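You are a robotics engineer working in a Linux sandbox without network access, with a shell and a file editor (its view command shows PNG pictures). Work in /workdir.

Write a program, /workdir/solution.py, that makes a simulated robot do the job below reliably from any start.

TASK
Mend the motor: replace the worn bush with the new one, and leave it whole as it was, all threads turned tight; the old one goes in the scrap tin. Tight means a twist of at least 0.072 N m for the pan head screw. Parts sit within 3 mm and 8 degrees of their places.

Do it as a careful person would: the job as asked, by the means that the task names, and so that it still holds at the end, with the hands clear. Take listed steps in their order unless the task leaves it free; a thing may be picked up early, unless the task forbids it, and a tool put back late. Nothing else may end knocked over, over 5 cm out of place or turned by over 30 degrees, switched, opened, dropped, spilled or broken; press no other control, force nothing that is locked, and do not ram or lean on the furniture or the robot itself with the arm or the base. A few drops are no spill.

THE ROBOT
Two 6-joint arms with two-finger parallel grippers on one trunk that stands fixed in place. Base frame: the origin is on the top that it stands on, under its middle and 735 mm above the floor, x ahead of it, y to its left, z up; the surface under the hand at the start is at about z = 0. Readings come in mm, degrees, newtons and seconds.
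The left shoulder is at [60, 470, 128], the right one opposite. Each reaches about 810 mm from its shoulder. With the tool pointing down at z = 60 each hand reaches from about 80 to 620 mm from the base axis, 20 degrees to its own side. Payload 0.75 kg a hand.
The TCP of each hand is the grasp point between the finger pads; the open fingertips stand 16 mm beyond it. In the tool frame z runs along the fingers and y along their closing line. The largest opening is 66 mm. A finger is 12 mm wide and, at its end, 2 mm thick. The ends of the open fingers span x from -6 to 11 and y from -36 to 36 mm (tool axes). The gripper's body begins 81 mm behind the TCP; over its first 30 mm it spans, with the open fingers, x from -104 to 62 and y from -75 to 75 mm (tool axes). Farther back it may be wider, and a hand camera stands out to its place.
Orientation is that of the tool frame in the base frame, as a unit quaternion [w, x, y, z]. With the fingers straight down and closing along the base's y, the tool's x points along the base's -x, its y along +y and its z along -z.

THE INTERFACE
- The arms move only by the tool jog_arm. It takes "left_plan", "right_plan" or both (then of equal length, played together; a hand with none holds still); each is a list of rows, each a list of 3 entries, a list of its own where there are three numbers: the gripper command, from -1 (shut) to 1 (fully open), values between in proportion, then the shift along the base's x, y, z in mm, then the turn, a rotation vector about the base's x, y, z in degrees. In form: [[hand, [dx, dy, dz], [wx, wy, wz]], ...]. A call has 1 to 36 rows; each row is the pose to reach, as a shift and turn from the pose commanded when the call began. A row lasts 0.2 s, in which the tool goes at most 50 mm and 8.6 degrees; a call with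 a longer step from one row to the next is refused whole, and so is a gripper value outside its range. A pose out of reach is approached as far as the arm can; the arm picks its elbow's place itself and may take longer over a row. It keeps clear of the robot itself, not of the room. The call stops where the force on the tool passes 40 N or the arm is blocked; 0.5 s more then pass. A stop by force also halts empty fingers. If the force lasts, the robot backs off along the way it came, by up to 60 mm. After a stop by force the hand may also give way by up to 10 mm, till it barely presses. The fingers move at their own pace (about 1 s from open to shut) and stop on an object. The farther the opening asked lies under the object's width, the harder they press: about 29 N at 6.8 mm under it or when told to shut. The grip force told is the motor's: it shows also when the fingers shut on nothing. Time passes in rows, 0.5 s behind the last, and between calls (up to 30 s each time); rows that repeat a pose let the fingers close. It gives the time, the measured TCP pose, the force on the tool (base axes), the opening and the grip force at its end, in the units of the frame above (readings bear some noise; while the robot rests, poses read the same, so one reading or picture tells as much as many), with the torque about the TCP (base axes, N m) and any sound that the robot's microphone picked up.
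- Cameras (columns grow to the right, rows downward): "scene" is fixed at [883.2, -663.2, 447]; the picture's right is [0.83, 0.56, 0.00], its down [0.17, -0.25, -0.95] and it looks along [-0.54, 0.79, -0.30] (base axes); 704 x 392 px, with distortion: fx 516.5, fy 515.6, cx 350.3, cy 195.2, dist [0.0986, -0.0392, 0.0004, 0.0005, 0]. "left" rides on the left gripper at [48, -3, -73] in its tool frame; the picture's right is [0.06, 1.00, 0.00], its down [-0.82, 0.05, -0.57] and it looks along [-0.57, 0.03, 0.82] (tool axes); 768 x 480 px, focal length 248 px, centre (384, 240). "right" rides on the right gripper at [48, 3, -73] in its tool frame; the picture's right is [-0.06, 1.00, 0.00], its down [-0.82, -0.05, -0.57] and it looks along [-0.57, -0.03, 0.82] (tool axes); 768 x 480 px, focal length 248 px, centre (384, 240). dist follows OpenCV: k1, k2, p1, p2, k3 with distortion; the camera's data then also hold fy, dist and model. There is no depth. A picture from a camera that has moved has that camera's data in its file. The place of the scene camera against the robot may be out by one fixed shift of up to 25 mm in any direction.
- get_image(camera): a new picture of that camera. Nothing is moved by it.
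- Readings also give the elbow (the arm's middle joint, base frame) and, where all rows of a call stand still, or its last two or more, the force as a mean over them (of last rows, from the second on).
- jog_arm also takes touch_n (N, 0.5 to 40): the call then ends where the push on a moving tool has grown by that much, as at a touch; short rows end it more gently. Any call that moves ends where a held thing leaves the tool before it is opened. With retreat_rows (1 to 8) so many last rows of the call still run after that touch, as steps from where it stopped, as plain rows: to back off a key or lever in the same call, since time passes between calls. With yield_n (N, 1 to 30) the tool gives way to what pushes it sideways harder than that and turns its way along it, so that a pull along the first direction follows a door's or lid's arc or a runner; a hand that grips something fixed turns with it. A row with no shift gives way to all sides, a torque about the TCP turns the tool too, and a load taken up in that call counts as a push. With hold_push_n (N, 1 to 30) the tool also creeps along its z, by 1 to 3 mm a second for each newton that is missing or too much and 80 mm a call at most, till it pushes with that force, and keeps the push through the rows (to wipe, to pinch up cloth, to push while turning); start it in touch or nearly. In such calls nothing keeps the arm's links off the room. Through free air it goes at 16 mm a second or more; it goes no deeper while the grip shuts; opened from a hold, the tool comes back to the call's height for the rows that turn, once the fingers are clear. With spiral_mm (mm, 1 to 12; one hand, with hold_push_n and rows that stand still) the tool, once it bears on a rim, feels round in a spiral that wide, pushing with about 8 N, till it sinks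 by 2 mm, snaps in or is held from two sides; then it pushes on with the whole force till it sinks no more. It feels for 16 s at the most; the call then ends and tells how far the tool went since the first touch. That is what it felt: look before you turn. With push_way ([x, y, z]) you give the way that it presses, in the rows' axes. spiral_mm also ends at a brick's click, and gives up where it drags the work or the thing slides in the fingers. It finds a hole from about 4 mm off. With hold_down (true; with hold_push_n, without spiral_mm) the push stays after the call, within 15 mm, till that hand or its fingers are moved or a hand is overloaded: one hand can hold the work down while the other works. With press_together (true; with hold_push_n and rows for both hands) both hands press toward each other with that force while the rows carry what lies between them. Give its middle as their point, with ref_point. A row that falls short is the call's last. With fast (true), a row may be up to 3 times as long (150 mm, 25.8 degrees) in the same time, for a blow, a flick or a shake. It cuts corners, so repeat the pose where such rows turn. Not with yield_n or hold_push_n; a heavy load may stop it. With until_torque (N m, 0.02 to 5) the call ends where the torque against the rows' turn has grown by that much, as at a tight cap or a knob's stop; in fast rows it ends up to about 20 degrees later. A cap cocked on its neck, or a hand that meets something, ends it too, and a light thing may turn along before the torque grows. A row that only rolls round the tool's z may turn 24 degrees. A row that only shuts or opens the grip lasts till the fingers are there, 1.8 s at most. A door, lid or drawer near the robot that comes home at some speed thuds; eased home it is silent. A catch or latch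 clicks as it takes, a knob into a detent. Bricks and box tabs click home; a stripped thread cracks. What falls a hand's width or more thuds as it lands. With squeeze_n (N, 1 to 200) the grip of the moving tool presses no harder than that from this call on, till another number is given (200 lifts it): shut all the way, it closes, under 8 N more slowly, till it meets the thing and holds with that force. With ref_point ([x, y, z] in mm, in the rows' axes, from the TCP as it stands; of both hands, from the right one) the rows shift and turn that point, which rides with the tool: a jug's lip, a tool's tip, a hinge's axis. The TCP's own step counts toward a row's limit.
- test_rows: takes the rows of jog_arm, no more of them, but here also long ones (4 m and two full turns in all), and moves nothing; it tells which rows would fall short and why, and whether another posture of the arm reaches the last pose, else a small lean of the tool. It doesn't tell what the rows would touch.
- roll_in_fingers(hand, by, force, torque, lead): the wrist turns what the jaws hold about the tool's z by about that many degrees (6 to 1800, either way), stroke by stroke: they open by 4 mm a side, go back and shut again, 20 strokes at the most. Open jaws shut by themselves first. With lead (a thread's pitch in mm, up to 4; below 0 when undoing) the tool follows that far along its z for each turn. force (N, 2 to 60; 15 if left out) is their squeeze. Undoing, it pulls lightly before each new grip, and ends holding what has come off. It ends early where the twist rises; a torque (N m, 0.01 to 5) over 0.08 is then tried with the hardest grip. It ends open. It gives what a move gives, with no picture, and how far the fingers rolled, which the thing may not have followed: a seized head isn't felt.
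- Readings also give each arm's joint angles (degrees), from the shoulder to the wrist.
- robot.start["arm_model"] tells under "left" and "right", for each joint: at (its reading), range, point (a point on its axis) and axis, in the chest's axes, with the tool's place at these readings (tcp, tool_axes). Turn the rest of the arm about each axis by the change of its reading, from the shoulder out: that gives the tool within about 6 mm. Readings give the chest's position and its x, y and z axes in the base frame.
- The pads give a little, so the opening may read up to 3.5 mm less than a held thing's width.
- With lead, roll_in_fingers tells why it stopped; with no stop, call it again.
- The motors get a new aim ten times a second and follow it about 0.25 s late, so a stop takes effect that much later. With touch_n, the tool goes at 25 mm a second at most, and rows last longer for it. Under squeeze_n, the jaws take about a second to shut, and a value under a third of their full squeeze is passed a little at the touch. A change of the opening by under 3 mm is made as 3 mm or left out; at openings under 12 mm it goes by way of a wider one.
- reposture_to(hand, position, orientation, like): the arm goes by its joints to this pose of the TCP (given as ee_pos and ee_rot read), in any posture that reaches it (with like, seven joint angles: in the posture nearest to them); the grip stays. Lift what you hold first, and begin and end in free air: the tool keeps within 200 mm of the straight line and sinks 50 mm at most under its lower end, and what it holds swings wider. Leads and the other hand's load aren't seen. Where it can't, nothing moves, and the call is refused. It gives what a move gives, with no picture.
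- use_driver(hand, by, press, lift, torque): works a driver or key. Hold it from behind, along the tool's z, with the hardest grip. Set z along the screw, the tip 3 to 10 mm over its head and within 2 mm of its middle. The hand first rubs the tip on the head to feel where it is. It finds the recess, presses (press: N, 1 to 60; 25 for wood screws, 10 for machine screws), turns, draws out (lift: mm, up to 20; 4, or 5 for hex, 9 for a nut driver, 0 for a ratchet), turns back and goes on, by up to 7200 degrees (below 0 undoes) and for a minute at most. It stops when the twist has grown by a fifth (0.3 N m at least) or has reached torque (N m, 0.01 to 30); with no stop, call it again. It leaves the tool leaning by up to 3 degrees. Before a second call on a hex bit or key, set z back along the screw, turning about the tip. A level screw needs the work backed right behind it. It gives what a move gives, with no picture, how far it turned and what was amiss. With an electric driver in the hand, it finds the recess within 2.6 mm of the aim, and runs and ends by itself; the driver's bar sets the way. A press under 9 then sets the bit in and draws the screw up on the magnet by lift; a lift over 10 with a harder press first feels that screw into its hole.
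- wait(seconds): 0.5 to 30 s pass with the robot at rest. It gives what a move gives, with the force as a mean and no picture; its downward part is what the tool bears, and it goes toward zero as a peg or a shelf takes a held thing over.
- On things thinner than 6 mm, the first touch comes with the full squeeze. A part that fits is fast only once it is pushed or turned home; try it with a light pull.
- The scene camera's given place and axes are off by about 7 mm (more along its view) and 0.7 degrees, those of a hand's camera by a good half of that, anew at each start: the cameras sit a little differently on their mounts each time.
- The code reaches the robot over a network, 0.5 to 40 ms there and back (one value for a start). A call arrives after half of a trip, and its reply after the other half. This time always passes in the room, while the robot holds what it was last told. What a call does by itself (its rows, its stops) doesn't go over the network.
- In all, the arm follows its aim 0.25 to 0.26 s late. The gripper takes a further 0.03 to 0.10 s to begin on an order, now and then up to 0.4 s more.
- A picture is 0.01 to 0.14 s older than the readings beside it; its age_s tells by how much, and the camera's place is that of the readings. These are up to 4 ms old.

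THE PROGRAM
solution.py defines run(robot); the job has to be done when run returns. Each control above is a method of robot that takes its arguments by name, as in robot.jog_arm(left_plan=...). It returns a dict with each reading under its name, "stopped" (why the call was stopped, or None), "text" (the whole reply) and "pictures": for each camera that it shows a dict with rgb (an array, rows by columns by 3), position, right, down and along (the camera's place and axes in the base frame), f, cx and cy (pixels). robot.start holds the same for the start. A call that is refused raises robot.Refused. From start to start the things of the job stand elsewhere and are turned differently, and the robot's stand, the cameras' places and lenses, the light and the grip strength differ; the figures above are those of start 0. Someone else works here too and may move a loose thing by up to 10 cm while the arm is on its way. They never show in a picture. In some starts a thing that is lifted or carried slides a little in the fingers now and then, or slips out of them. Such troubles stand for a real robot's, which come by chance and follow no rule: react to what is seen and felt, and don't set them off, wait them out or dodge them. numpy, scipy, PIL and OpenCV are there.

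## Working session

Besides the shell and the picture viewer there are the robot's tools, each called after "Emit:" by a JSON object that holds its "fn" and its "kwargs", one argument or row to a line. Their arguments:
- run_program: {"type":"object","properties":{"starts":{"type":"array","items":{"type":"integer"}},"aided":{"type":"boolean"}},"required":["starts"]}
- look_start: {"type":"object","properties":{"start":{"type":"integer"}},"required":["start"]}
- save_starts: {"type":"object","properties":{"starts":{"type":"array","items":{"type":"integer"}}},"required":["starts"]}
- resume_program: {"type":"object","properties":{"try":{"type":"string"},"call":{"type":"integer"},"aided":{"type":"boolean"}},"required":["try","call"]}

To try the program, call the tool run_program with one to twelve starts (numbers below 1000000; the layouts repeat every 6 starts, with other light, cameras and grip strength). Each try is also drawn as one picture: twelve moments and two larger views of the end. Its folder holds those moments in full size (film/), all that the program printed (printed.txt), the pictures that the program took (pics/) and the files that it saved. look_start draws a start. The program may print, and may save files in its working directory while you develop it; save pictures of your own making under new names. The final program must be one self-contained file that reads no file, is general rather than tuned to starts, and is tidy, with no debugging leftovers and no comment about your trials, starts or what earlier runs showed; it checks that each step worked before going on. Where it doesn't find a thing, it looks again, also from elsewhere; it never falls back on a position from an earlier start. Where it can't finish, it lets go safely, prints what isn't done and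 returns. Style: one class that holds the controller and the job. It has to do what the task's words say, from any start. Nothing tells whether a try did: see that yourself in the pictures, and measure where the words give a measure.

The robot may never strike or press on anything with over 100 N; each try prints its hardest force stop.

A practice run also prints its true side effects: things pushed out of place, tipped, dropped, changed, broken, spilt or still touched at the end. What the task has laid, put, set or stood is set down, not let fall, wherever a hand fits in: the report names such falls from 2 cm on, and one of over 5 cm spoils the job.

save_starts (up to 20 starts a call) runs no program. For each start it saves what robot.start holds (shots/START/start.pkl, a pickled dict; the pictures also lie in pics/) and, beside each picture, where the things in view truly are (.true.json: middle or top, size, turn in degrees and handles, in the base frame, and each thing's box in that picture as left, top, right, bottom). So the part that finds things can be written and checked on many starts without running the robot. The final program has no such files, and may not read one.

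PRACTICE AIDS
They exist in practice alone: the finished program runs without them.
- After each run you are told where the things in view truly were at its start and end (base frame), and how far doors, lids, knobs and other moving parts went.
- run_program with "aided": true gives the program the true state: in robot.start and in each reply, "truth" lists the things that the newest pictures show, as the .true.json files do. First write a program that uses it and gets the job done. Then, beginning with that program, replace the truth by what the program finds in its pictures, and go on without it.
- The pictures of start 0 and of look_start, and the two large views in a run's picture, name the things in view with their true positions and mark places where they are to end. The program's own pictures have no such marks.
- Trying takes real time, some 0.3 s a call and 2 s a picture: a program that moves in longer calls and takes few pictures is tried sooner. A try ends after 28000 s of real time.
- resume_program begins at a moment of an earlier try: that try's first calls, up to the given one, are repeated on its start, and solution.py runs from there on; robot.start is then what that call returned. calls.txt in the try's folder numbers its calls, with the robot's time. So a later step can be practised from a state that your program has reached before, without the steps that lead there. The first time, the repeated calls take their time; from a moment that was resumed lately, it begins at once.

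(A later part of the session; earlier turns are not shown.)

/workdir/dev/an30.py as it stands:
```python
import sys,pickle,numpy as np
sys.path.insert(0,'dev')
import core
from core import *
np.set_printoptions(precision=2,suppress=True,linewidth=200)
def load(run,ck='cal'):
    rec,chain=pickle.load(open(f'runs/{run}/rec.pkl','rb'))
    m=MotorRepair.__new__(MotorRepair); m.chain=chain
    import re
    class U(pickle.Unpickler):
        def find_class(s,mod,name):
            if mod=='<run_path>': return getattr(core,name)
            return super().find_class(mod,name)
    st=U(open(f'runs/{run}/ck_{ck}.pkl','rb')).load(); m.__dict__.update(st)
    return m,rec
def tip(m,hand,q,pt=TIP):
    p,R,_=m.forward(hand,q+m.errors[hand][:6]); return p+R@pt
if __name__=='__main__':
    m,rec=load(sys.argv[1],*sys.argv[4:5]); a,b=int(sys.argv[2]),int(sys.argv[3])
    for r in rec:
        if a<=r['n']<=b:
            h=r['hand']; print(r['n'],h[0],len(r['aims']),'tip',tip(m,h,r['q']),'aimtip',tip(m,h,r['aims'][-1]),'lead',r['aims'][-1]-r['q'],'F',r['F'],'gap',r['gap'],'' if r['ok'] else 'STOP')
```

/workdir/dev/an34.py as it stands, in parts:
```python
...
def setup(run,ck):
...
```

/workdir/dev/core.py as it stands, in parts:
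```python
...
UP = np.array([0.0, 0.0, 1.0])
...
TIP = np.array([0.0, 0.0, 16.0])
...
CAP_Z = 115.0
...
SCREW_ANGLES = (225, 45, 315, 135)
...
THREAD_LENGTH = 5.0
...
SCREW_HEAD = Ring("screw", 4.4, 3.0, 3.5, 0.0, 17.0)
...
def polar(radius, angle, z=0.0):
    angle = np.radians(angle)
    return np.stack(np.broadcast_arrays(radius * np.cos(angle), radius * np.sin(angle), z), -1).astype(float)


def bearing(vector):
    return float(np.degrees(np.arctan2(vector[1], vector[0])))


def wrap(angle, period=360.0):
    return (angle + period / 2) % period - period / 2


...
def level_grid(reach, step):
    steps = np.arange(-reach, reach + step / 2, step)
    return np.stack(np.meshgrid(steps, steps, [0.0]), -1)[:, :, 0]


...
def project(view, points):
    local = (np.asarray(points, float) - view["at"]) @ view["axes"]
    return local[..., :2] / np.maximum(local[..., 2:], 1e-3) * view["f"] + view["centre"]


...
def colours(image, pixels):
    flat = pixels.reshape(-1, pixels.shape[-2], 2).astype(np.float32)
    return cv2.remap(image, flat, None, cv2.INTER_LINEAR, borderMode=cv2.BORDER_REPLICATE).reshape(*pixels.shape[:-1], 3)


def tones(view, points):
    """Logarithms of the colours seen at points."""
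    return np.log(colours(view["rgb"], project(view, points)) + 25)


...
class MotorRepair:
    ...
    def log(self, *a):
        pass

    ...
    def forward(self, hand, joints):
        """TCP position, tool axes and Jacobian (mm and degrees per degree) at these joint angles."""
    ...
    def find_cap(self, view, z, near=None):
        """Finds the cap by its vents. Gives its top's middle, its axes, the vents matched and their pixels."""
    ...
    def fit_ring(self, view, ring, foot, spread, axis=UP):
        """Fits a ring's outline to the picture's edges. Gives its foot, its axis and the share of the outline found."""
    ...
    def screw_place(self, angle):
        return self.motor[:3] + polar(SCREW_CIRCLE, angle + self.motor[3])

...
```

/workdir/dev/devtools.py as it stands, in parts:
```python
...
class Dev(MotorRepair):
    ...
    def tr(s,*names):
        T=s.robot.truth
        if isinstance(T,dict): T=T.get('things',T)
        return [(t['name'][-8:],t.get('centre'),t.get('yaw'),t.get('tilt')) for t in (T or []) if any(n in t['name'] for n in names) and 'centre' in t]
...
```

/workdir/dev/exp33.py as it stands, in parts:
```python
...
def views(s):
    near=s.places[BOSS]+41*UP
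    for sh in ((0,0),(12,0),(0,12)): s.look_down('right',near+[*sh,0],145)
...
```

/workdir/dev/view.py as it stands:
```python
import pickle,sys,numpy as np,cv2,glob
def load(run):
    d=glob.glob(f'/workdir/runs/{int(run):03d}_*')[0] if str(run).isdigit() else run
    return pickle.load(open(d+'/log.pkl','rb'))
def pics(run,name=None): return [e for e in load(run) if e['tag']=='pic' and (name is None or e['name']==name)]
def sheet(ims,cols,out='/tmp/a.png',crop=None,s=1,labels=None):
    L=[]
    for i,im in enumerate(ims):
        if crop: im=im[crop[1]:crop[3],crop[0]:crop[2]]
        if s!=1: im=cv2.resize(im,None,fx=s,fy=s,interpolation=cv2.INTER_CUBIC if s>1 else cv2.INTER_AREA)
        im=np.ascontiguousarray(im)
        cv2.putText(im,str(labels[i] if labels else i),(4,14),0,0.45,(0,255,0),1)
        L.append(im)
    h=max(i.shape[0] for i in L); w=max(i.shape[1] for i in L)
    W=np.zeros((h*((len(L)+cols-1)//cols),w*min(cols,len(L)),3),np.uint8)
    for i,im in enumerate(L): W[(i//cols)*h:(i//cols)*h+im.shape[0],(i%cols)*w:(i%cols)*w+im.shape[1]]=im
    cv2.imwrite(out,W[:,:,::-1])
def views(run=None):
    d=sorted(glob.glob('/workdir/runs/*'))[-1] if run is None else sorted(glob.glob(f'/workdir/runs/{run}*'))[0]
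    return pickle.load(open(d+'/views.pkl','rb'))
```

```bash
cd /workdir && cat > dev/an39.py <<'E'
import sys; sys.path.insert(0,'dev')
from an34 import *
for n in (120,121,122,123,124,125,126,127,128,130):
    m,rec=an30.load(f'064_start{n}','on3')
    L=open(f'runs/064_start{n}/log.txt').read().split('\n')
    l=[x for x in L if 'VERDICT' in x][0]; c=int(l[1:].split()[0])
    r=[r for r in rec if r['n']<c-12 and r['hand']=='right'][-1]
    print(n,r['q'],m.errors['right'][:6],m.motor)
m,V=setup('064_start129','on2'); m2,V2=setup('064_start130','on3')
print([(t['centre'],t['tilt']) for t in V[63]['truth'] if 'slinger' in t['name']])
sheet([np.uint8(v['rgb']) for v in (V[62],V[63],V2[72],V2[74],V2[75],V2[77])],2)
E
python3 dev/an39.py; grep -h "cap in hand" runs/064_start130/log.txt | head -3
```

```text
120 [  52.05   31.01   60.48   -8.8    74.79 -158.89] [-0.46 -0.15  0.31  0.89 -0.35  7.29] [431.03 -49.49 115.     1.03]
121 [  51.66   32.35   57.93  -10.2    78.61 -154.83] [ 0.2   0.11 -0.21  2.18 -2.84  3.28] [432.89 -41.7  115.     1.87]
122 [  52.22   32.43   57.79  -10.2    77.78 -150.6 ] [-0.65  0.11 -0.03  2.35 -1.65 -1.18] [434.06 -46.46 115.     1.29]
123 [  49.97   32.89   56.4    -6.     81.   -149.17] [ 1.35  0.39 -0.37 -2.64 -4.07 -0.24] [440.54 -46.36 115.     1.88]
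124 [  53.9    29.78   61.99  -12.21   72.4  -145.39] [-2.18 -0.48  0.77  3.98  0.73 -6.17] [428.14 -52.63 115.     0.26]
125 [  52.96   31.72   58.91  -10.61   76.05 -148.28] [-0.55 -0.04  0.13  1.24  0.36 -0.87] [428.92 -48.62 115.     0.39]
126 [  52.05   31.09   60.5    -8.6    75.3  -158.71] [-0.42 -0.05  0.04  0.91 -0.11  7.31] [430.01 -49.21 115.     0.9 ]
127 [  52.05   32.26   58.3   -10.57   78.41 -154.58] [ 0.21  0.01 -0.14  2.23 -2.85  3.26] [432.64 -41.77 115.     2.09]
128 [  52.13   31.12   59.59  -10.42   76.1  -149.62] [-0.61  0.01  0.05  2.38 -1.7  -1.01] [433.64 -46.68 115.     0.77]
130 [  53.15   32.15   57.41  -10.4    77.25 -145.91] [-2.17 -0.39  0.63  3.82  0.62 -6.24] [429.84 -52.29 115.    -0.44]
[([428.0, -51.0, 162.0], 25)]
[489 998s] cap in hand [-0.93 -0.22  0.41] [ 0.02 -0.22  0.15] 27
[863 1456s] cap in hand [-0.36  0.28 -0.53] [-0.35 -0.38  0.22] 32
[873 1473s] cap in hand [ 0.03 -0.01 -0.04] [-0.27  0.02  0.12] 25
```

View /tmp/a.png

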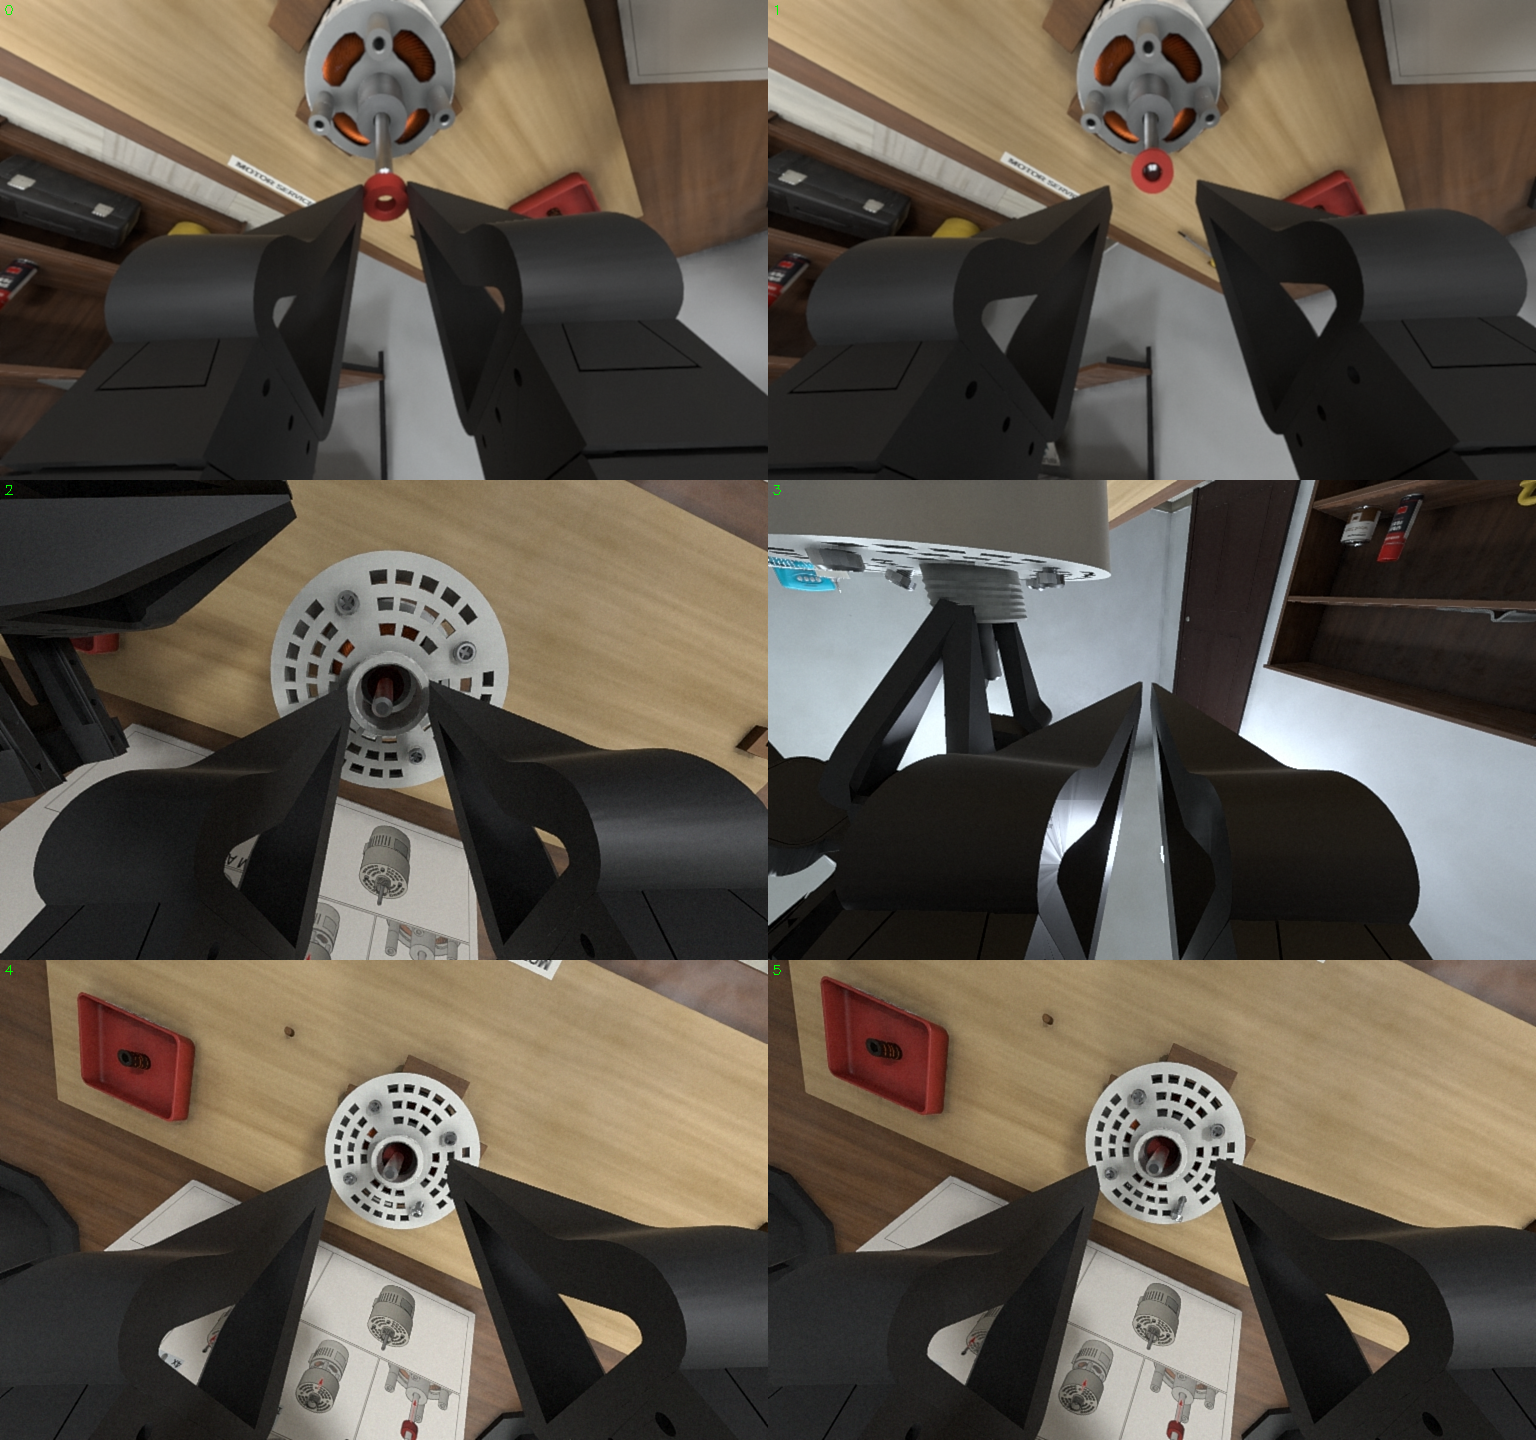

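```bash
cd /workdir && cat > dev/an39.py <<'E'
import sys; sys.path.insert(0,'dev')
from an34 import *
for n in (120,122,124,125,127,130):
    m,rec=an30.load(f'064_start{n}','on3')
    L=open(f'runs/064_start{n}/log.txt').read().split('\n')
    c0=int([x for x in L if 'pattern' in x][0][1:].split()[0]); c1=int([x for x in L if 'heights' in x][0][1:].split()[0])
    R=[r for r in rec if c0-14<r['n']<=c1 and r['hand']=='right']
    print(n,m.band_shift['right'].round(2).tolist())
    for r in R[:8]+R[-1:]:
        p,A,_=m.forward('right',r['q']+m.errors['right'][:6]); p2,A2,_=m.forward('right',r['aims'][-1]+m.errors['right'][:6])
        print('  ',r['n'],len(r['aims']),'q',r['q'],'lead',r['aims'][-1]-r['q'],'lean',np.degrees(np.arccos(-A[2,2])).round(2),np.degrees(np.arccos(-A2[2,2])).round(2),(p+A@TIP))
E
python3 dev/an39.py
```

```text
120 [[-0.0, -0.31, 0.04, 0.19, 0.15, 0.11], [0.18, 0.03, 0.05, 0.05, 0.02, 0.04]]
   794 9 q [  22.97    9.18   77.53   -8.52   78.14 -159.31] lead [ 0.02 -1.79 -0.7  -0.33 -0.15  0.28] lean 17.06 19.59 [ 497.74 -318.8   225.09]
   795 16 q [  52.18   33.88   39.91   -8.51   91.83 -160.9 ] lead [ 0.17 -0.58 -1.09  0.03 -0.02 -0.4 ] lean 16.34 17.83 [428.05 -49.49 220.36]
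   803 10 q [  51.74   30.45   60.01   -8.52   74.91 -158.6 ] lead [-0.26 -2.47  0.41 -0.01 -0.68  0.1 ] lean 16.58 19.06 [430.38 -51.91 147.01]
   806 2 q [  51.81   30.97   60.63   -8.63   74.94 -158.92] lead [ 0.12 -1.55 -0.77 -0.19 -0.32  0.27] lean 15.59 18.02 [428.77 -53.5  138.1 ]
   807 2 q [  52.04   30.93   60.6    -8.72   74.48 -158.91] lead [-0.02 -1.73 -0.4  -0.19 -0.29  0.19] lean 16.1 18.34 [428.39 -50.75 139.18]
   807 2 q [  52.04   30.93   60.6    -8.72   74.48 -158.91] lead [-0.02 -1.73 -0.4  -0.19 -0.29  0.19] lean 16.1 18.34 [428.39 -50.75 139.18]
122 [[-0.09, 0.09, 0.15, -0.04, -0.36, 0.2], [0.23, 0.26, 0.42, -0.02, -0.26, 0.4]]
   853 9 q [  23.48   10.35   76.41  -10.41   80.3  -150.41] lead [ 0.03 -0.26 -1.27 -0.07 -0.19 -0.34] lean 16.54 18.1 [ 501.5  -316.45  222.08]
   854 16 q [  52.52   36.09   35.61  -10.1    95.03 -152.98] lead [ 0.06 -1.33  0.57  0.08 -0.89 -0.05] lean 16.62 18.07 [431.68 -43.82 222.11]
   862 10 q [  51.92   31.03   58.72   -9.91   76.71 -149.68] lead [-0.39 -2.2   0.55 -0.07 -1.05  0.24] lean 16.82 19.31 [433.27 -48.64 148.48]
   865 2 q [  51.93   31.47   58.27  -10.01   77.2  -150.1 ] lead [-0.04 -1.29  0.34 -0.04 -1.13  0.12] lean 16.44 18.32 [433.58 -48.88 146.53]
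   866 2 q [  52.08   32.2    57.79  -10.07   77.79 -150.59] lead [-0.09 -1.7   0.37 -0.06 -1.2   0.38] lean 15.73 18.0 [432.57 -48.26 141.81]
   867 2 q [  52.24   32.43   57.48  -10.07   77.97 -150.58] lead [-0.19 -1.66  0.1  -0.13 -0.79  0.21] lean 15.64 17.78 [431.68 -46.78 141.31]
   867 2 q [  52.24   32.43   57.48  -10.07   77.97 -150.58] lead [-0.19 -1.66  0.1  -0.13 -0.79  0.21] lean 15.64 17.78 [431.68 -46.78 141.31]
124 [[-0.22, -0.05, -0.43, 0.02, 0.38, -0.24], [0.03, 0.57, -0.81, 0.23, 0.24, 0.01]]
   808 9 q [  24.78    8.67   77.87  -12.21   77.69 -145.2 ] lead [-0.08 -1.4  -1.33 -0.08  0.19 -0.09] lean 16.83 19.13 [ 492.48 -322.75  226.53]
   809 16 q [  53.87   32.63   42.11  -11.22   89.79 -148.8 ] lead [ 0.31 -0.39 -1.35 -0.12  0.29 -0.48] lean 16.09 17.44 [424.14 -52.85 220.53]
   817 10 q [  53.71   29.43   61.26  -11.92   72.86 -145.93] lead [-0.41 -2.34  0.01 -0.13 -0.33 -0.19] lean 17.26 19.73 [427.29 -53.57 150.55]
   820 2 q [  53.74   29.91   61.96  -12.17   72.58 -145.69] lead [ 0.03 -1.31 -0.99  0.03  0.26 -0.04] lean 16.57 18.38 [426.86 -55.08 141.9 ]
   821 2 q [  53.9    29.78   61.99  -12.21   72.4  -145.39] lead [-0.02 -1.27 -0.83 -0.16  0.22 -0.14] lean 16.84 18.58 [426.11 -53.73 143.2 ]
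   822 2 q [  53.89   29.79   62.18  -12.2    72.49 -145.39] lead [-0.   -1.31 -0.85 -0.22 -0.04 -0.  ] lean 16.58 18.63 [425.5  -54.58 141.81]
   822 2 q [  53.89   29.79   62.18  -12.2    72.49 -145.39] lead [-0.   -1.31 -0.85 -0.22 -0.04 -0.  ] lean 16.58 18.63 [425.5  -54.58 141.81]
125 [[-0.06, -0.03, -0.05, 0.02, -0.04, 0.1], [0.11, 0.39, -0.49, 0.02, 0.17, -0.16]]
   820 9 q [  23.62    9.28   77.24   -9.99   78.89 -150.2 ] lead [-0.05 -1.66 -0.96 -0.06  0.15 -0.16] lean 16.56 18.75 [ 494.87 -319.93  225.31]
   821 16 q [  53.12   34.91   38.4   -10.19   93.3  -150.99] lead [ 0.12  0.05 -2.28 -0.08  0.64 -0.39] lean 15.6 16.96 [424.16 -49.43 217.9 ]
   822 1 q [  52.75   35.42   37.44  -10.6    93.64 -151.19] lead [-0.24 -0.35 -1.72 -0.1   0.41 -0.31] lean 15.92 17.34 [429.05 -51.56 218.54]
   831 10 q [  52.88   31.22   57.97  -10.21   75.67 -148.11] lead [ 0.17 -2.34 -0.1   0.04 -0.16  0.01] lean 17.12 19.39 [428.68 -46.17 151.26]
   834 2 q [  52.79   31.74   58.56  -10.11   75.41 -148.28] lead [-0.1  -1.47 -0.65 -0.18  0.05 -0.01] lean 16.34 18.21 [428.36 -47.23 142.68]
   835 2 q [  52.77   31.66   58.77  -10.32   75.49 -148.3 ] lead [-0.09 -1.39 -0.82  0.01 -0.01 -0.06] lean 16.28 18.17 [428.44 -48.69 142.29]
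   836 2 q [  52.83   31.64   58.3   -10.5    75.84 -148.27] lead [-0.05 -1.36 -0.32 -0.01 -0.27 -0.06] lean 16.49 18.16 [428.79 -48.38 145.07]
   837 2 q [  52.96   31.72   58.91  -10.61   76.05 -148.28] lead [-0.07 -1.23 -1.19 -0.08 -0.13 -0.02] lean 15.82 18.0 [426.42 -50.2  140.54]
   838 2 q [  52.97   31.72   58.88  -10.59   75.66 -148.3 ] lead [-0.09 -1.34 -0.98 -0.06  0.02  0.04] lean 16.14 18.12 [427.19 -48.84 141.01]
127 [[-0.03, -0.16, -0.21, 0.12, -0.05, 0.02], [-0.1, 0.24, 0.1, 0.08, -0.01, 0.07]]
   815 9 q [  23.21    9.49   77.37  -10.6    80.79 -155.18] lead [-0.05 -1.54 -1.25  0.09  0.2  -0.24] lean 17.4 19.67 [ 498.65 -313.48  225.45]
   816 16 q [  51.81   36.23   36.24   -9.88   96.33 -157.28] lead [ 0.27 -0.45 -1.49 -0.22  0.08 -0.26] lean 15.99 17.73 [429.46 -43.44 218.51]
   824 10 q [  51.84   31.65   58.14  -10.31   78.25 -154.53] lead [ 0.17 -2.15 -0.02 -0.24 -0.38  0.26] lean 16.9 19.28 [429.92 -43.46 147.57]
   827 2 q [  51.88   32.28   58.32  -10.49   78.42 -154.59] lead [ 0.12 -1.47 -0.5  -0.09 -0.37  0.1 ] lean 16.14 18.25 [429.45 -44.41 140.33]
   828 2 q [  52.05   32.26   58.3   -10.57   78.41 -154.58] lead [ 0.05 -1.4  -0.59 -0.19 -0.13  0.1 ] lean 16.21 18.16 [428.47 -43.44 140.63]
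   828 2 q [  52.05   32.26   58.3   -10.57   78.41 -154.58] lead [ 0.05 -1.4  -0.59 -0.19 -0.13  0.1 ] lean 16.21 18.16 [428.47 -43.44 140.63]
130 [[-0.01, -0.01, 0.22, 0.2, -0.05, -0.35], [0.08, 0.32, -0.22, 0.07, -0.09, 0.07]]
   864 9 q [  24.39    9.52   77.63  -11.32   77.72 -145.93] lead [-0.1  -0.1  -1.36  0.06  0.09 -0.25] lean 16.05 17.25 [ 495.68 -321.86  220.97]
   865 16 q [  53.7    33.59   40.42  -10.91   90.93 -146.92] lead [ 0.15 -0.49 -1.28  0.12  0.18 -0.39] lean 15.76 17.15 [426.42 -51.75 220.04]
   874 10 q [  53.2    30.     59.52  -11.11   74.2  -144.81] lead [-0.24 -2.35  0.68 -0.06 -0.89  0.71] lean 16.96 19.34 [431.21 -53.28 154.2 ]
   877 2 q [  53.17   30.54   59.21  -10.85   75.23 -145.48] lead [ 0.12 -1.35  0.53 -0.27 -1.22  0.46] lean 15.72 17.68 [429.3  -54.83 149.78]
   878 2 q [  53.21   31.29   59.23  -10.7    75.44 -145.49] lead [ 0.06 -1.52 -0.51 -0.15 -0.36  0.16] lean 14.77 17.0 [428.21 -54.71 142.12]
   879 2 q [  53.23   31.28   59.31  -10.48   75.52 -145.7 ] lead [ 0.02 -1.41 -0.76 -0.22 -0.23  0.29] lean 14.54 16.8 [427.04 -54.56 141.57]
   880 2 q [  52.94   31.03   59.27  -10.49   75.4  -145.69] lead [ 0.23 -1.24 -0.62  0.   -0.24  0.18] lean 14.91 16.82 [429.5  -56.03 144.34]
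   881 2 q [  53.13   31.25   58.82  -10.4    75.74 -145.69] lead [ 0.12 -1.39 -0.21 -0.1  -0.51  0.19] lean 14.78 16.75 [428.24 -54.24 144.68]
   890 2 q [  53.15   32.15   57.41  -10.4    77.25 -145.91] lead [ 0.09 -1.55 -0.5  -0.12 -0.27  0.25] lean 13.88 16.02 [428.1  -54.32 143.15]
```

```bash
cd /workdir; grep -h SEATED runs/064_start*/log.txt | awk '{print $4,$5,$(NF-2),$(NF-1),$NF}' | sort | awk '{k=$1" "$2; a[k]=a[k]" "$3"/"$4} END{for(k in a) print k,a[k]}'; cat > dev/an40.py <<'E'
import sys,glob; sys.path.insert(0,'dev')
from an34 import *
out=[]
for d in sorted(glob.glob('runs/064_*')+glob.glob('runs/059_*')+glob.glob('runs/057_*')):
    run=d[5:]; V=pickle.load(open(d+'/views.pkl','rb'))
    for v in V:
        t=v['tcp']+v['tool']@TIP
        if v['hand']=='right' and v['motor'] is not None and np.linalg.norm(t[:2]-v['motor'][:2])<15 and t[2]>170 and abs(v['gap']-47)<2:
            T=[x for x in v['truth'] if 'centre' in x]
            cap=[x for x in T if 'end cap' in x['name']]
            if cap and cap[0]['centre'][2]>100 and cap[0]['centre'][2]<112 and abs(cap[0]['centre'][1]+50)<15:
                out.append((run,v))
pickle.dump(out,open('/tmp/above.pkl','wb')); print(len(out))
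E
python3 dev/an40.py; cat > dev/an41.py <<'E'
import sys; sys.path.insert(0,'dev')
from an34 import *
m,_=an30.load('064_start120','cal'); m.log=lambda *a:None
for run,v in pickle.load(open('/tmp/above.pkl','rb')):
    v=dict(v,rgb=v['rgb'].astype(np.float32)); m.motor=v['motor'].copy()
    f=m.find_cap(v,CAP_Z,m.motor[:3])
    if f is None: print(run,'nocap'); continue
    if f[0][2]<CAP_Z+2.8: m.motor[:2]=f[0][:2]; m.motor[3]+=wrap(bearing(f[1][:,0])-m.motor[3],90)
    feet=np.array([m.screw_place(a)+THREAD_LENGTH*UP for a in SCREW_ANGLES]); o=[];sh=[]
    for foot in feet:
        fits=[m.fit_ring(v,SCREW_HEAD,foot+s,[1.5,1.5,.01,.01,.01]) for s in np.r_[[[0,0,0]],polar(1.3,[0,120,240])]]
        b=max(fits,key=lambda f:f[2]); o.append(np.linalg.norm(b[0]-foot)); sh.append(b[2])
    H=[t for t in v['truth'] if 'head' in t['name'] and 'centre' in t]; tr=[]
    for a in SCREW_ANGLES:
        h=[t for t in H if abs(wrap(bearing(np.array(t['centre'])-[430,-50,0])-a))<30]
        tr.append(f"{h[0]['centre'][2]:.0f}/{h[0]['tilt']}" if h else '-')
    print(run[2:3],run[9:],v['id'],round(f[0][2]-115,1),np.round(o,1),np.round(sh,2),' '.join(tr))
E
python3 dev/an41.py
```

```text
oil slinger  0.41]/0.85 0.47]/0.85 0.49]/0.87 0.55]/0.8 0.67]/0.76 0.96]/0.87 1.04]/0.85 1.13]/0.89 1.16]/0.91 1.87]/0.87
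new bush  -0.03]/0.6 -0.07]/0.64 -0.16]/0.71 -0.38]/0.67 0.02]/0.75 0.32]/0.62 0.33]/0.64 0.57]/0.69 0.92]/0.69 ]/0.6 ]/0.65
bush retainer  1.09]/0.84 1.11]/0.76 1.12]/0.76 1.15]/0.89 1.27]/0.87 1.28]/0.91 1.36]/0.78 1.39]/0.76 1.46]/0.8 1.74]/0.76 1.84]/0.8 2.44]/0.82 2.54]/0.76 2.83]/0.84
felt ring  0.01]/0.85 0.13]/0.84 0.13]/0.87 0.35]/0.82 0.51]/0.87 1.18]/0.85 1.78]/0.85 1.89]/0.82 2.04]/0.82 2.35]/0.87 2.46]/0.87
59
7 100 22 -0.1 [1.5 0.6 0.8 0.2] [0.95 0.78 0.91 0.76] 115/0 115/0 115/0 115/0
7 101 23 -0.4 [0.8 0.6 0.9 0.8] [0.87 0.85 0.78 0.8 ] 115/0 115/0 115/0 115/0
7 102 22 -0.4 [0.4 0.7 0.3 0.7] [0.93 0.87 1.   0.95] 115/0 115/0 115/0 115/0
7 103 23 -0.5 [0.5 1.3 0.5 1.6] [0.89 0.75 0.89 0.91] 115/0 115/0 115/0 115/0
7 104 23 -0.6 [0.8 1.4 0.4 1.6] [0.89 0.85 0.95 0.85] 115/0 115/0 115/0 115/0
7 105 27 -0.5 [0.3 1.5 0.7 1.4] [0.91 0.84 0.8  0.89] 115/0 115/0 115/0 115/0
7 105 29 5.4 [1.4 1.5 1.7 1.1] [0.87 0.27 0.8  0.58] 122/53 - 125/82 119/45
7 106 22 -0.3 [0.1 0.7 0.7 1.7] [0.84 0.87 0.85 0.85] 115/0 115/0 115/0 115/0
7 107 23 -0.5 [0.6 1.6 0.8 1.6] [0.84 0.89 0.84 0.82] 115/0 115/0 115/0 115/0
7 14 23 -0.2 [0.2 0.8 1.  1.7] [0.93 0.76 0.8  0.8 ] 115/0 115/0 115/0 115/0
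7 25 22 -0.6 [0.5 0.7 0.8 1.5] [0.91 0.87 0.87 0.76] 115/0 115/0 115/0 115/0
7 33 23 -0.5 [0.3 0.9 0.5 1.3] [0.89 0.85 0.85 0.91] 115/0 115/0 115/0 115/0
7 8 23 -0.7 [0.8 0.7 0.7 0.6] [0.82 0.78 0.96 0.8 ] 115/0 115/0 115/0 115/0
9 108 22 -0.3 [0.2 0.9 1.  1.3] [0.91 0.87 0.91 0.82] 115/0 115/0 115/0 115/0
9 108 70 -0.2 [0.5 0.6 1.  1.1] [0.91 0.76 0.78 0.8 ] 115/0 115/0 115/0 115/0
9 109 23 -0.4 [0.4 1.7 1.1 1.3] [0.85 0.84 0.82 0.8 ] 115/0 115/0 115/0 115/0
9 109 73 -0.2 [0.4 0.6 0.2 1.4] [0.85 0.75 0.95 0.78] 115/0 115/0 115/0 115/0
9 110 23 -0.6 [0.9 0.1 0.7 0.7] [0.87 0.84 0.84 0.91] 115/0 115/0 115/0 115/0
9 110 71 -0.2 [0.3 0.5 0.6 1.8] [0.85 0.84 0.78 0.87] 115/0 115/0 115/0 115/0
9 111 27 -0.4 [0.7 1.2 1.3 1.2] [0.89 0.93 0.96 0.91] 115/0 115/0 115/0 115/0
9 111 81 -0.6 [0.8 0.8 0.2 1.3] [0.95 0.89 0.96 0.87] 115/0 115/0 115/0 115/0
9 112 22 -0.3 [1.1 0.6 0.7 0.4] [0.82 0.87 0.93 0.85] 115/0 115/0 115/0 115/0
9 112 70 -0.1 [0.6 0.3 0.3 1.6] [0.84 0.8  0.75 0.85] 115/0 115/0 115/0 115/0
9 113 25 -0.6 [0.5 0.9 0.1 1.4] [0.91 0.93 0.78 0.93] 115/0 115/0 115/0 115/0
9 114 22 -0.2 [0.4 0.8 1.1 1.1] [0.95 0.82 0.85 0.84] 115/0 115/0 115/0 115/0
9 114 75 -0.2 [1.8 0.9 1.1 1.2] [0.91 0.93 0.78 0.91] 115/0 115/0 115/0 115/0
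9 115 24 -0.5 [1.2 0.9 0.9 1.1] [0.98 0.78 0.89 0.89] 115/0 115/0 115/0 115/0
9 115 26 5.1 [1.1 0.4 2.4 1.3] [0.89 0.33 0.69 0.69] 120/40 - 121/19 119/39
9 115 74 -0.4 [0.4 1.1 0.7 0.9] [1.   1.   0.85 0.87] 115/0 118/80 115/0 115/0
9 116 22 -0.3 [1.3 1.  1.5 1.3] [0.84 0.76 0.87 0.87] 115/0 115/0 115/0 115/0
9 116 75 -0.0 [0.7 1.2 2.1 0.9] [0.93 0.82 0.82 0.84] 115/0 115/0 115/0 115/0
9 117 25 -0.2 [0.4 0.3 0.7 1.7] [0.89 0.89 0.93 0.82] 115/0 115/0 115/0 115/0
9 118 23 -0.5 [0.9 0.8 0.9 1.1] [0.82 0.87 0.91 0.78] 115/0 115/0 115/0 115/0
9 118 73 -0.4 [1.5 0.4 1.5 0.9] [0.89 0.85 0.98 0.91] 115/0 115/0 115/0 115/0
9 119 24 -0.2 [0.2 0.8 1.2 1.5] [0.8  0.78 0.84 0.78] 115/0 115/0 115/0 115/0
9 119 74 -0.6 [0.3 1.  1.6 0.7] [0.78 0.89 0.82 0.91] 115/0 115/0 115/0 115/0
4 120 23 -0.3 [1.4 0.5 0.4 0.2] [0.87 0.91 0.93 0.76] 115/0 115/0 115/0 115/0
4 120 71 -0.5 [0.5 0.8 0.7 1.7] [0.89 0.87 0.91 0.82] 115/0 115/0 115/0 115/0
4 121 23 -0.6 [0.9 1.  0.6 1.2] [0.85 0.85 1.   0.87] 115/0 115/0 115/0 115/0
4 121 72 -0.5 [0.6 0.3 0.2 1.4] [0.84 0.84 0.76 0.8 ] 115/0 115/0 115/0 115/0
4 122 24 -0.5 [0.4 0.9 0.8 0.9] [0.8  0.91 0.98 0.82] 115/0 115/0 115/0 115/0
4 122 75 -0.4 [0.6 0.9 1.1 1.3] [0.85 0.78 0.73 0.85] 115/0 115/0 115/0 115/0
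4 123 27 -0.5 [0.8 0.7 1.4 1.2] [0.85 0.71 0.78 0.85] 115/0 115/0 115/0 115/0
4 123 75 -0.6 [0.9 0.6 0.9 0.2] [0.82 0.87 0.85 0.8 ] 115/0 115/0 115/0 115/0
4 124 22 -0.3 [1.3 0.6 1.1 0.7] [0.84 0.82 0.87 0.93] 115/0 115/0 115/0 115/0
4 124 70 -0.3 [0.6 0.5 1.2 1. ] [0.8  0.89 0.85 0.82] 115/0 115/0 115/0 115/0
4 125 23 -0.6 [1.3 0.6 0.6 1.1] [0.89 0.87 0.84 0.91] 115/0 115/0 115/0 115/0
4 125 79 -0.4 [1.2 0.5 0.9 1.2] [0.84 0.87 0.8  0.82] 115/0 115/0 115/0 115/0
4 126 23 -0.4 [0.4 0.9 1.6 0.7] [0.98 0.87 0.87 0.76] 115/0 115/0 115/0 115/0
4 126 71 -0.5 [0.7 0.7 0.4 1. ] [0.96 0.87 0.91 0.89] 115/0 115/0 115/0 115/0
4 127 22 -0.5 [0.7 0.5 1.1 1.1] [1.   0.84 0.85 0.91] 115/0 115/0 115/0 115/0
4 127 75 -0.4 [0.3 0.9 0.5 1.2] [0.85 0.96 0.89 0.98] 115/0 115/0 115/0 115/0
4 128 23 -0.4 [0.4 0.9 0.4 1.4] [0.84 0.93 0.82 0.78] 115/0 115/0 115/0 115/0
4 128 71 -0.5 [0.5 0.9 0.7 1.2] [0.89 0.89 0.84 0.93] 115/0 115/0 115/0 115/0
4 129 25 -0.4 [1.4 0.9 1.1 1. ] [0.85 0.85 1.   0.93] 115/0 115/0 115/0 115/0
4 130 23 -0.3 [0.7 1.  0.7 1.4] [0.95 0.82 0.89 0.84] 115/0 115/0 115/0 115/0
4 130 75 3.9 [1.2 0.9 1.7 0.8] [0.78 0.84 0.85 0.76] 119/38 115/0 115/6 115/0
4 130 77 -0.2 [2.8 0.8 1.1 1.1] [0.93 0.82 0.8  0.89] 118/63 115/0 115/0 115/0
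4 131 24 -0.3 [1.3 0.6 0.5 1.7] [0.82 0.78 0.89 0.93] 115/0 115/0 115/0 115/0
```

```bash
cd /workdir && cat > dev/an42.py <<'E'
import sys; sys.path.insert(0,'dev')
from an34 import *
m,_=an30.load('064_start120','cal'); m.log=lambda *a:None
ims=[];lab=[]
want=[('105',29),('115',26),('115',74),('130',75),('130',77),('130',23),('8',23),('122',75),('123',27),('109',73),('120',71),('14',23)]
A=pickle.load(open('/tmp/above.pkl','rb'))
for w in want:
    run,v=[(r,v) for r,v in A if (r[9:],v['id'])==w][0]
    v=dict(v,rgb=v['rgb'].astype(np.float32)); m.motor=v['motor'].copy()
    f=m.find_cap(v,CAP_Z,m.motor[:3])
    if f[0][2]<CAP_Z+2.8: m.motor[:2]=f[0][:2]; m.motor[3]+=wrap(bearing(f[1][:,0])-m.motor[3],90)
    for a in SCREW_ANGLES:
        g=m.screw_place(a)+8*UP+level_grid(14,0.15)
        im=colours(v['rgb'],project(v,g)).astype(np.uint8).copy(); cv2.circle(im,(93,93),30,(0,255,0),1); ims.append(im); lab.append(f'{w[0]}/{w[1]} {a}')
sheet(ims,8,labels=lab)
E
python3 dev/an42.py
```

```text
(no output)
```

View /tmp/a.png

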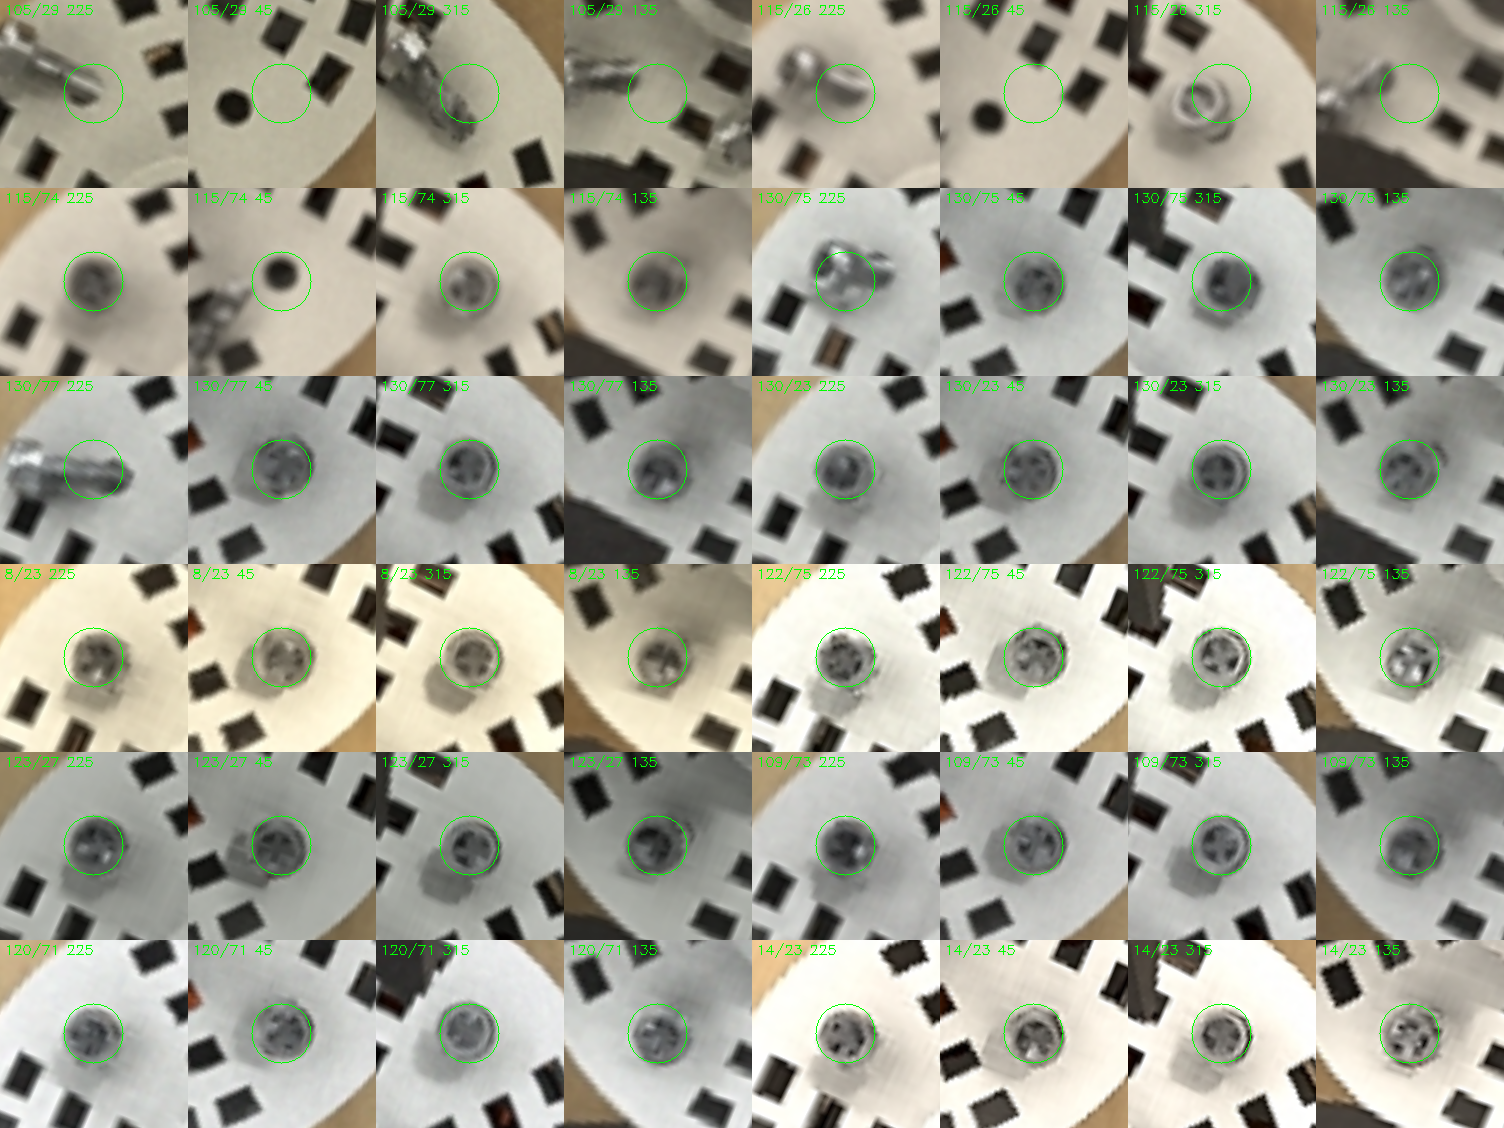

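```bash
cd /workdir && cat > dev/an43.py <<'E'
import sys; sys.path.insert(0,'dev')
from an34 import *
m,_=an30.load('064_start120','cal'); m.log=lambda *a:None
A=pickle.load(open('/tmp/above.pkl','rb')); ref={}
def patches(v):
    v=dict(v,rgb=v['rgb'].astype(np.float32)); m.motor=v['motor'].copy()
    f=m.find_cap(v,CAP_Z,m.motor[:3])
    if f[0][2]<CAP_Z+2.8: m.motor[:2]=f[0][:2]; m.motor[3]+=wrap(bearing(f[1][:,0])-m.motor[3],90)
    return [cv2.GaussianBlur(tones(v,m.screw_place(a)+8*UP+level_grid(8,0.25)).mean(2),(0,0),SIG) for a in SCREW_ANGLES]
for SIG in (3,):
  print('SIG',SIG); ref={}
  for run,v in A:
    P=patches(v)
    if run not in ref: ref[run]=P; continue
    H=[t for t in v['truth'] if 'head' in t['name'] and 'centre' in t]; tr=[]
    for a in SCREW_ANGLES:
        h=[t for t in H if abs(wrap(bearing(np.array(t['centre'])-[430,-50,0])-a))<30]
        tr.append(f"{h[0]['centre'][2]:.0f}/{h[0]['tilt']}" if h else '-')
    c=[cv2.matchTemplate(p,r[5:-5,5:-5],cv2.TM_CCOEFF_NORMED).max() for p,r in zip(P,ref[run])]
    rad=np.linalg.norm(level_grid(8,0.25),axis=-1)[5:-5,5:-5]; T=np.float32(-np.clip((4.6-rad),-1,1))
    d=[cv2.matchTemplate(p,T,cv2.TM_CCOEFF_NORMED).max() for p in P]
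    d0=[cv2.matchTemplate(p,T,cv2.TM_CCOEFF_NORMED).max() for p in ref[run]]
    print(run[9:],v['id'],np.round(c,2),np.round(d,2),np.round(d0,2),' '.join(tr))
E
python3 dev/an43.py
```

```text
SIG 3
105 29 [ 0.23 -0.07  0.37  0.02] [ 0.41 -0.2   0.19 -0.22] [0.87 0.91 0.83 0.83] 122/53 - 125/82 119/45
108 70 [0.97 0.98 0.99 0.94] [0.88 0.9  0.83 0.85] [0.85 0.91 0.78 0.81] 115/0 115/0 115/0 115/0
109 73 [0.94 0.96 0.99 0.96] [0.86 0.89 0.82 0.81] [0.87 0.88 0.78 0.78] 115/0 115/0 115/0 115/0
110 71 [0.98 0.99 0.98 0.98] [0.91 0.92 0.88 0.83] [0.88 0.93 0.88 0.85] 115/0 115/0 115/0 115/0
111 81 [0.98 0.96 0.99 0.95] [0.88 0.92 0.85 0.86] [0.87 0.92 0.89 0.84] 115/0 115/0 115/0 115/0
112 70 [0.95 0.97 0.99 0.99] [0.84 0.86 0.74 0.81] [0.84 0.85 0.75 0.81] 115/0 115/0 115/0 115/0
114 75 [0.97 0.95 0.98 0.95] [0.88 0.91 0.88 0.86] [0.88 0.89 0.85 0.86] 115/0 115/0 115/0 115/0
115 26 [ 0.26 -0.17  0.7  -0.3 ] [ 0.61 -0.26  0.42 -0.12] [0.87 0.93 0.86 0.78] 120/40 - 121/19 119/39
115 74 [0.99 0.65 0.98 0.79] [0.89 0.55 0.78 0.87] [0.87 0.93 0.86 0.78] 115/0 118/80 115/0 115/0
116 75 [0.97 0.95 0.83 0.93] [0.84 0.88 0.83 0.82] [0.9  0.91 0.8  0.87] 115/0 115/0 115/0 115/0
118 73 [0.98 0.97 0.99 0.94] [0.88 0.92 0.89 0.86] [0.82 0.92 0.88 0.77] 115/0 115/0 115/0 115/0
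119 74 [0.95 0.96 0.99 0.93] [0.88 0.88 0.87 0.85] [0.85 0.93 0.9  0.78] 115/0 115/0 115/0 115/0
120 71 [0.99 0.99 0.95 0.97] [0.9  0.91 0.88 0.84] [0.88 0.91 0.84 0.85] 115/0 115/0 115/0 115/0
121 72 [0.95 0.95 0.99 0.96] [0.88 0.92 0.86 0.84] [0.85 0.89 0.85 0.86] 115/0 115/0 115/0 115/0
122 75 [0.97 0.98 0.98 0.93] [0.87 0.91 0.85 0.74] [0.86 0.91 0.78 0.86] 115/0 115/0 115/0 115/0
123 75 [0.95 0.96 0.98 0.95] [0.89 0.87 0.84 0.79] [0.88 0.86 0.77 0.81] 115/0 115/0 115/0 115/0
124 70 [0.95 0.95 0.96 0.93] [0.88 0.91 0.82 0.8 ] [0.85 0.87 0.8  0.85] 115/0 115/0 115/0 115/0
125 79 [0.94 0.97 0.98 0.9 ] [0.84 0.86 0.81 0.77] [0.8  0.87 0.75 0.8 ] 115/0 115/0 115/0 115/0
126 71 [0.99 0.95 0.99 0.93] [0.87 0.92 0.88 0.87] [0.82 0.89 0.87 0.8 ] 115/0 115/0 115/0 115/0
127 75 [0.94 0.98 0.99 0.96] [0.84 0.92 0.88 0.86] [0.87 0.94 0.86 0.8 ] 115/0 115/0 115/0 115/0
128 71 [0.98 0.98 0.99 0.94] [0.86 0.93 0.85 0.83] [0.86 0.91 0.83 0.77] 115/0 115/0 115/0 115/0
130 75 [0.67 0.98 0.92 0.94] [0.68 0.92 0.9  0.9 ] [0.86 0.93 0.87 0.85] 119/38 115/0 115/6 115/0
130 77 [0.56 0.98 0.99 0.96] [0.59 0.92 0.88 0.84] [0.86 0.93 0.87 0.85] 118/63 115/0 115/0 115/0
```

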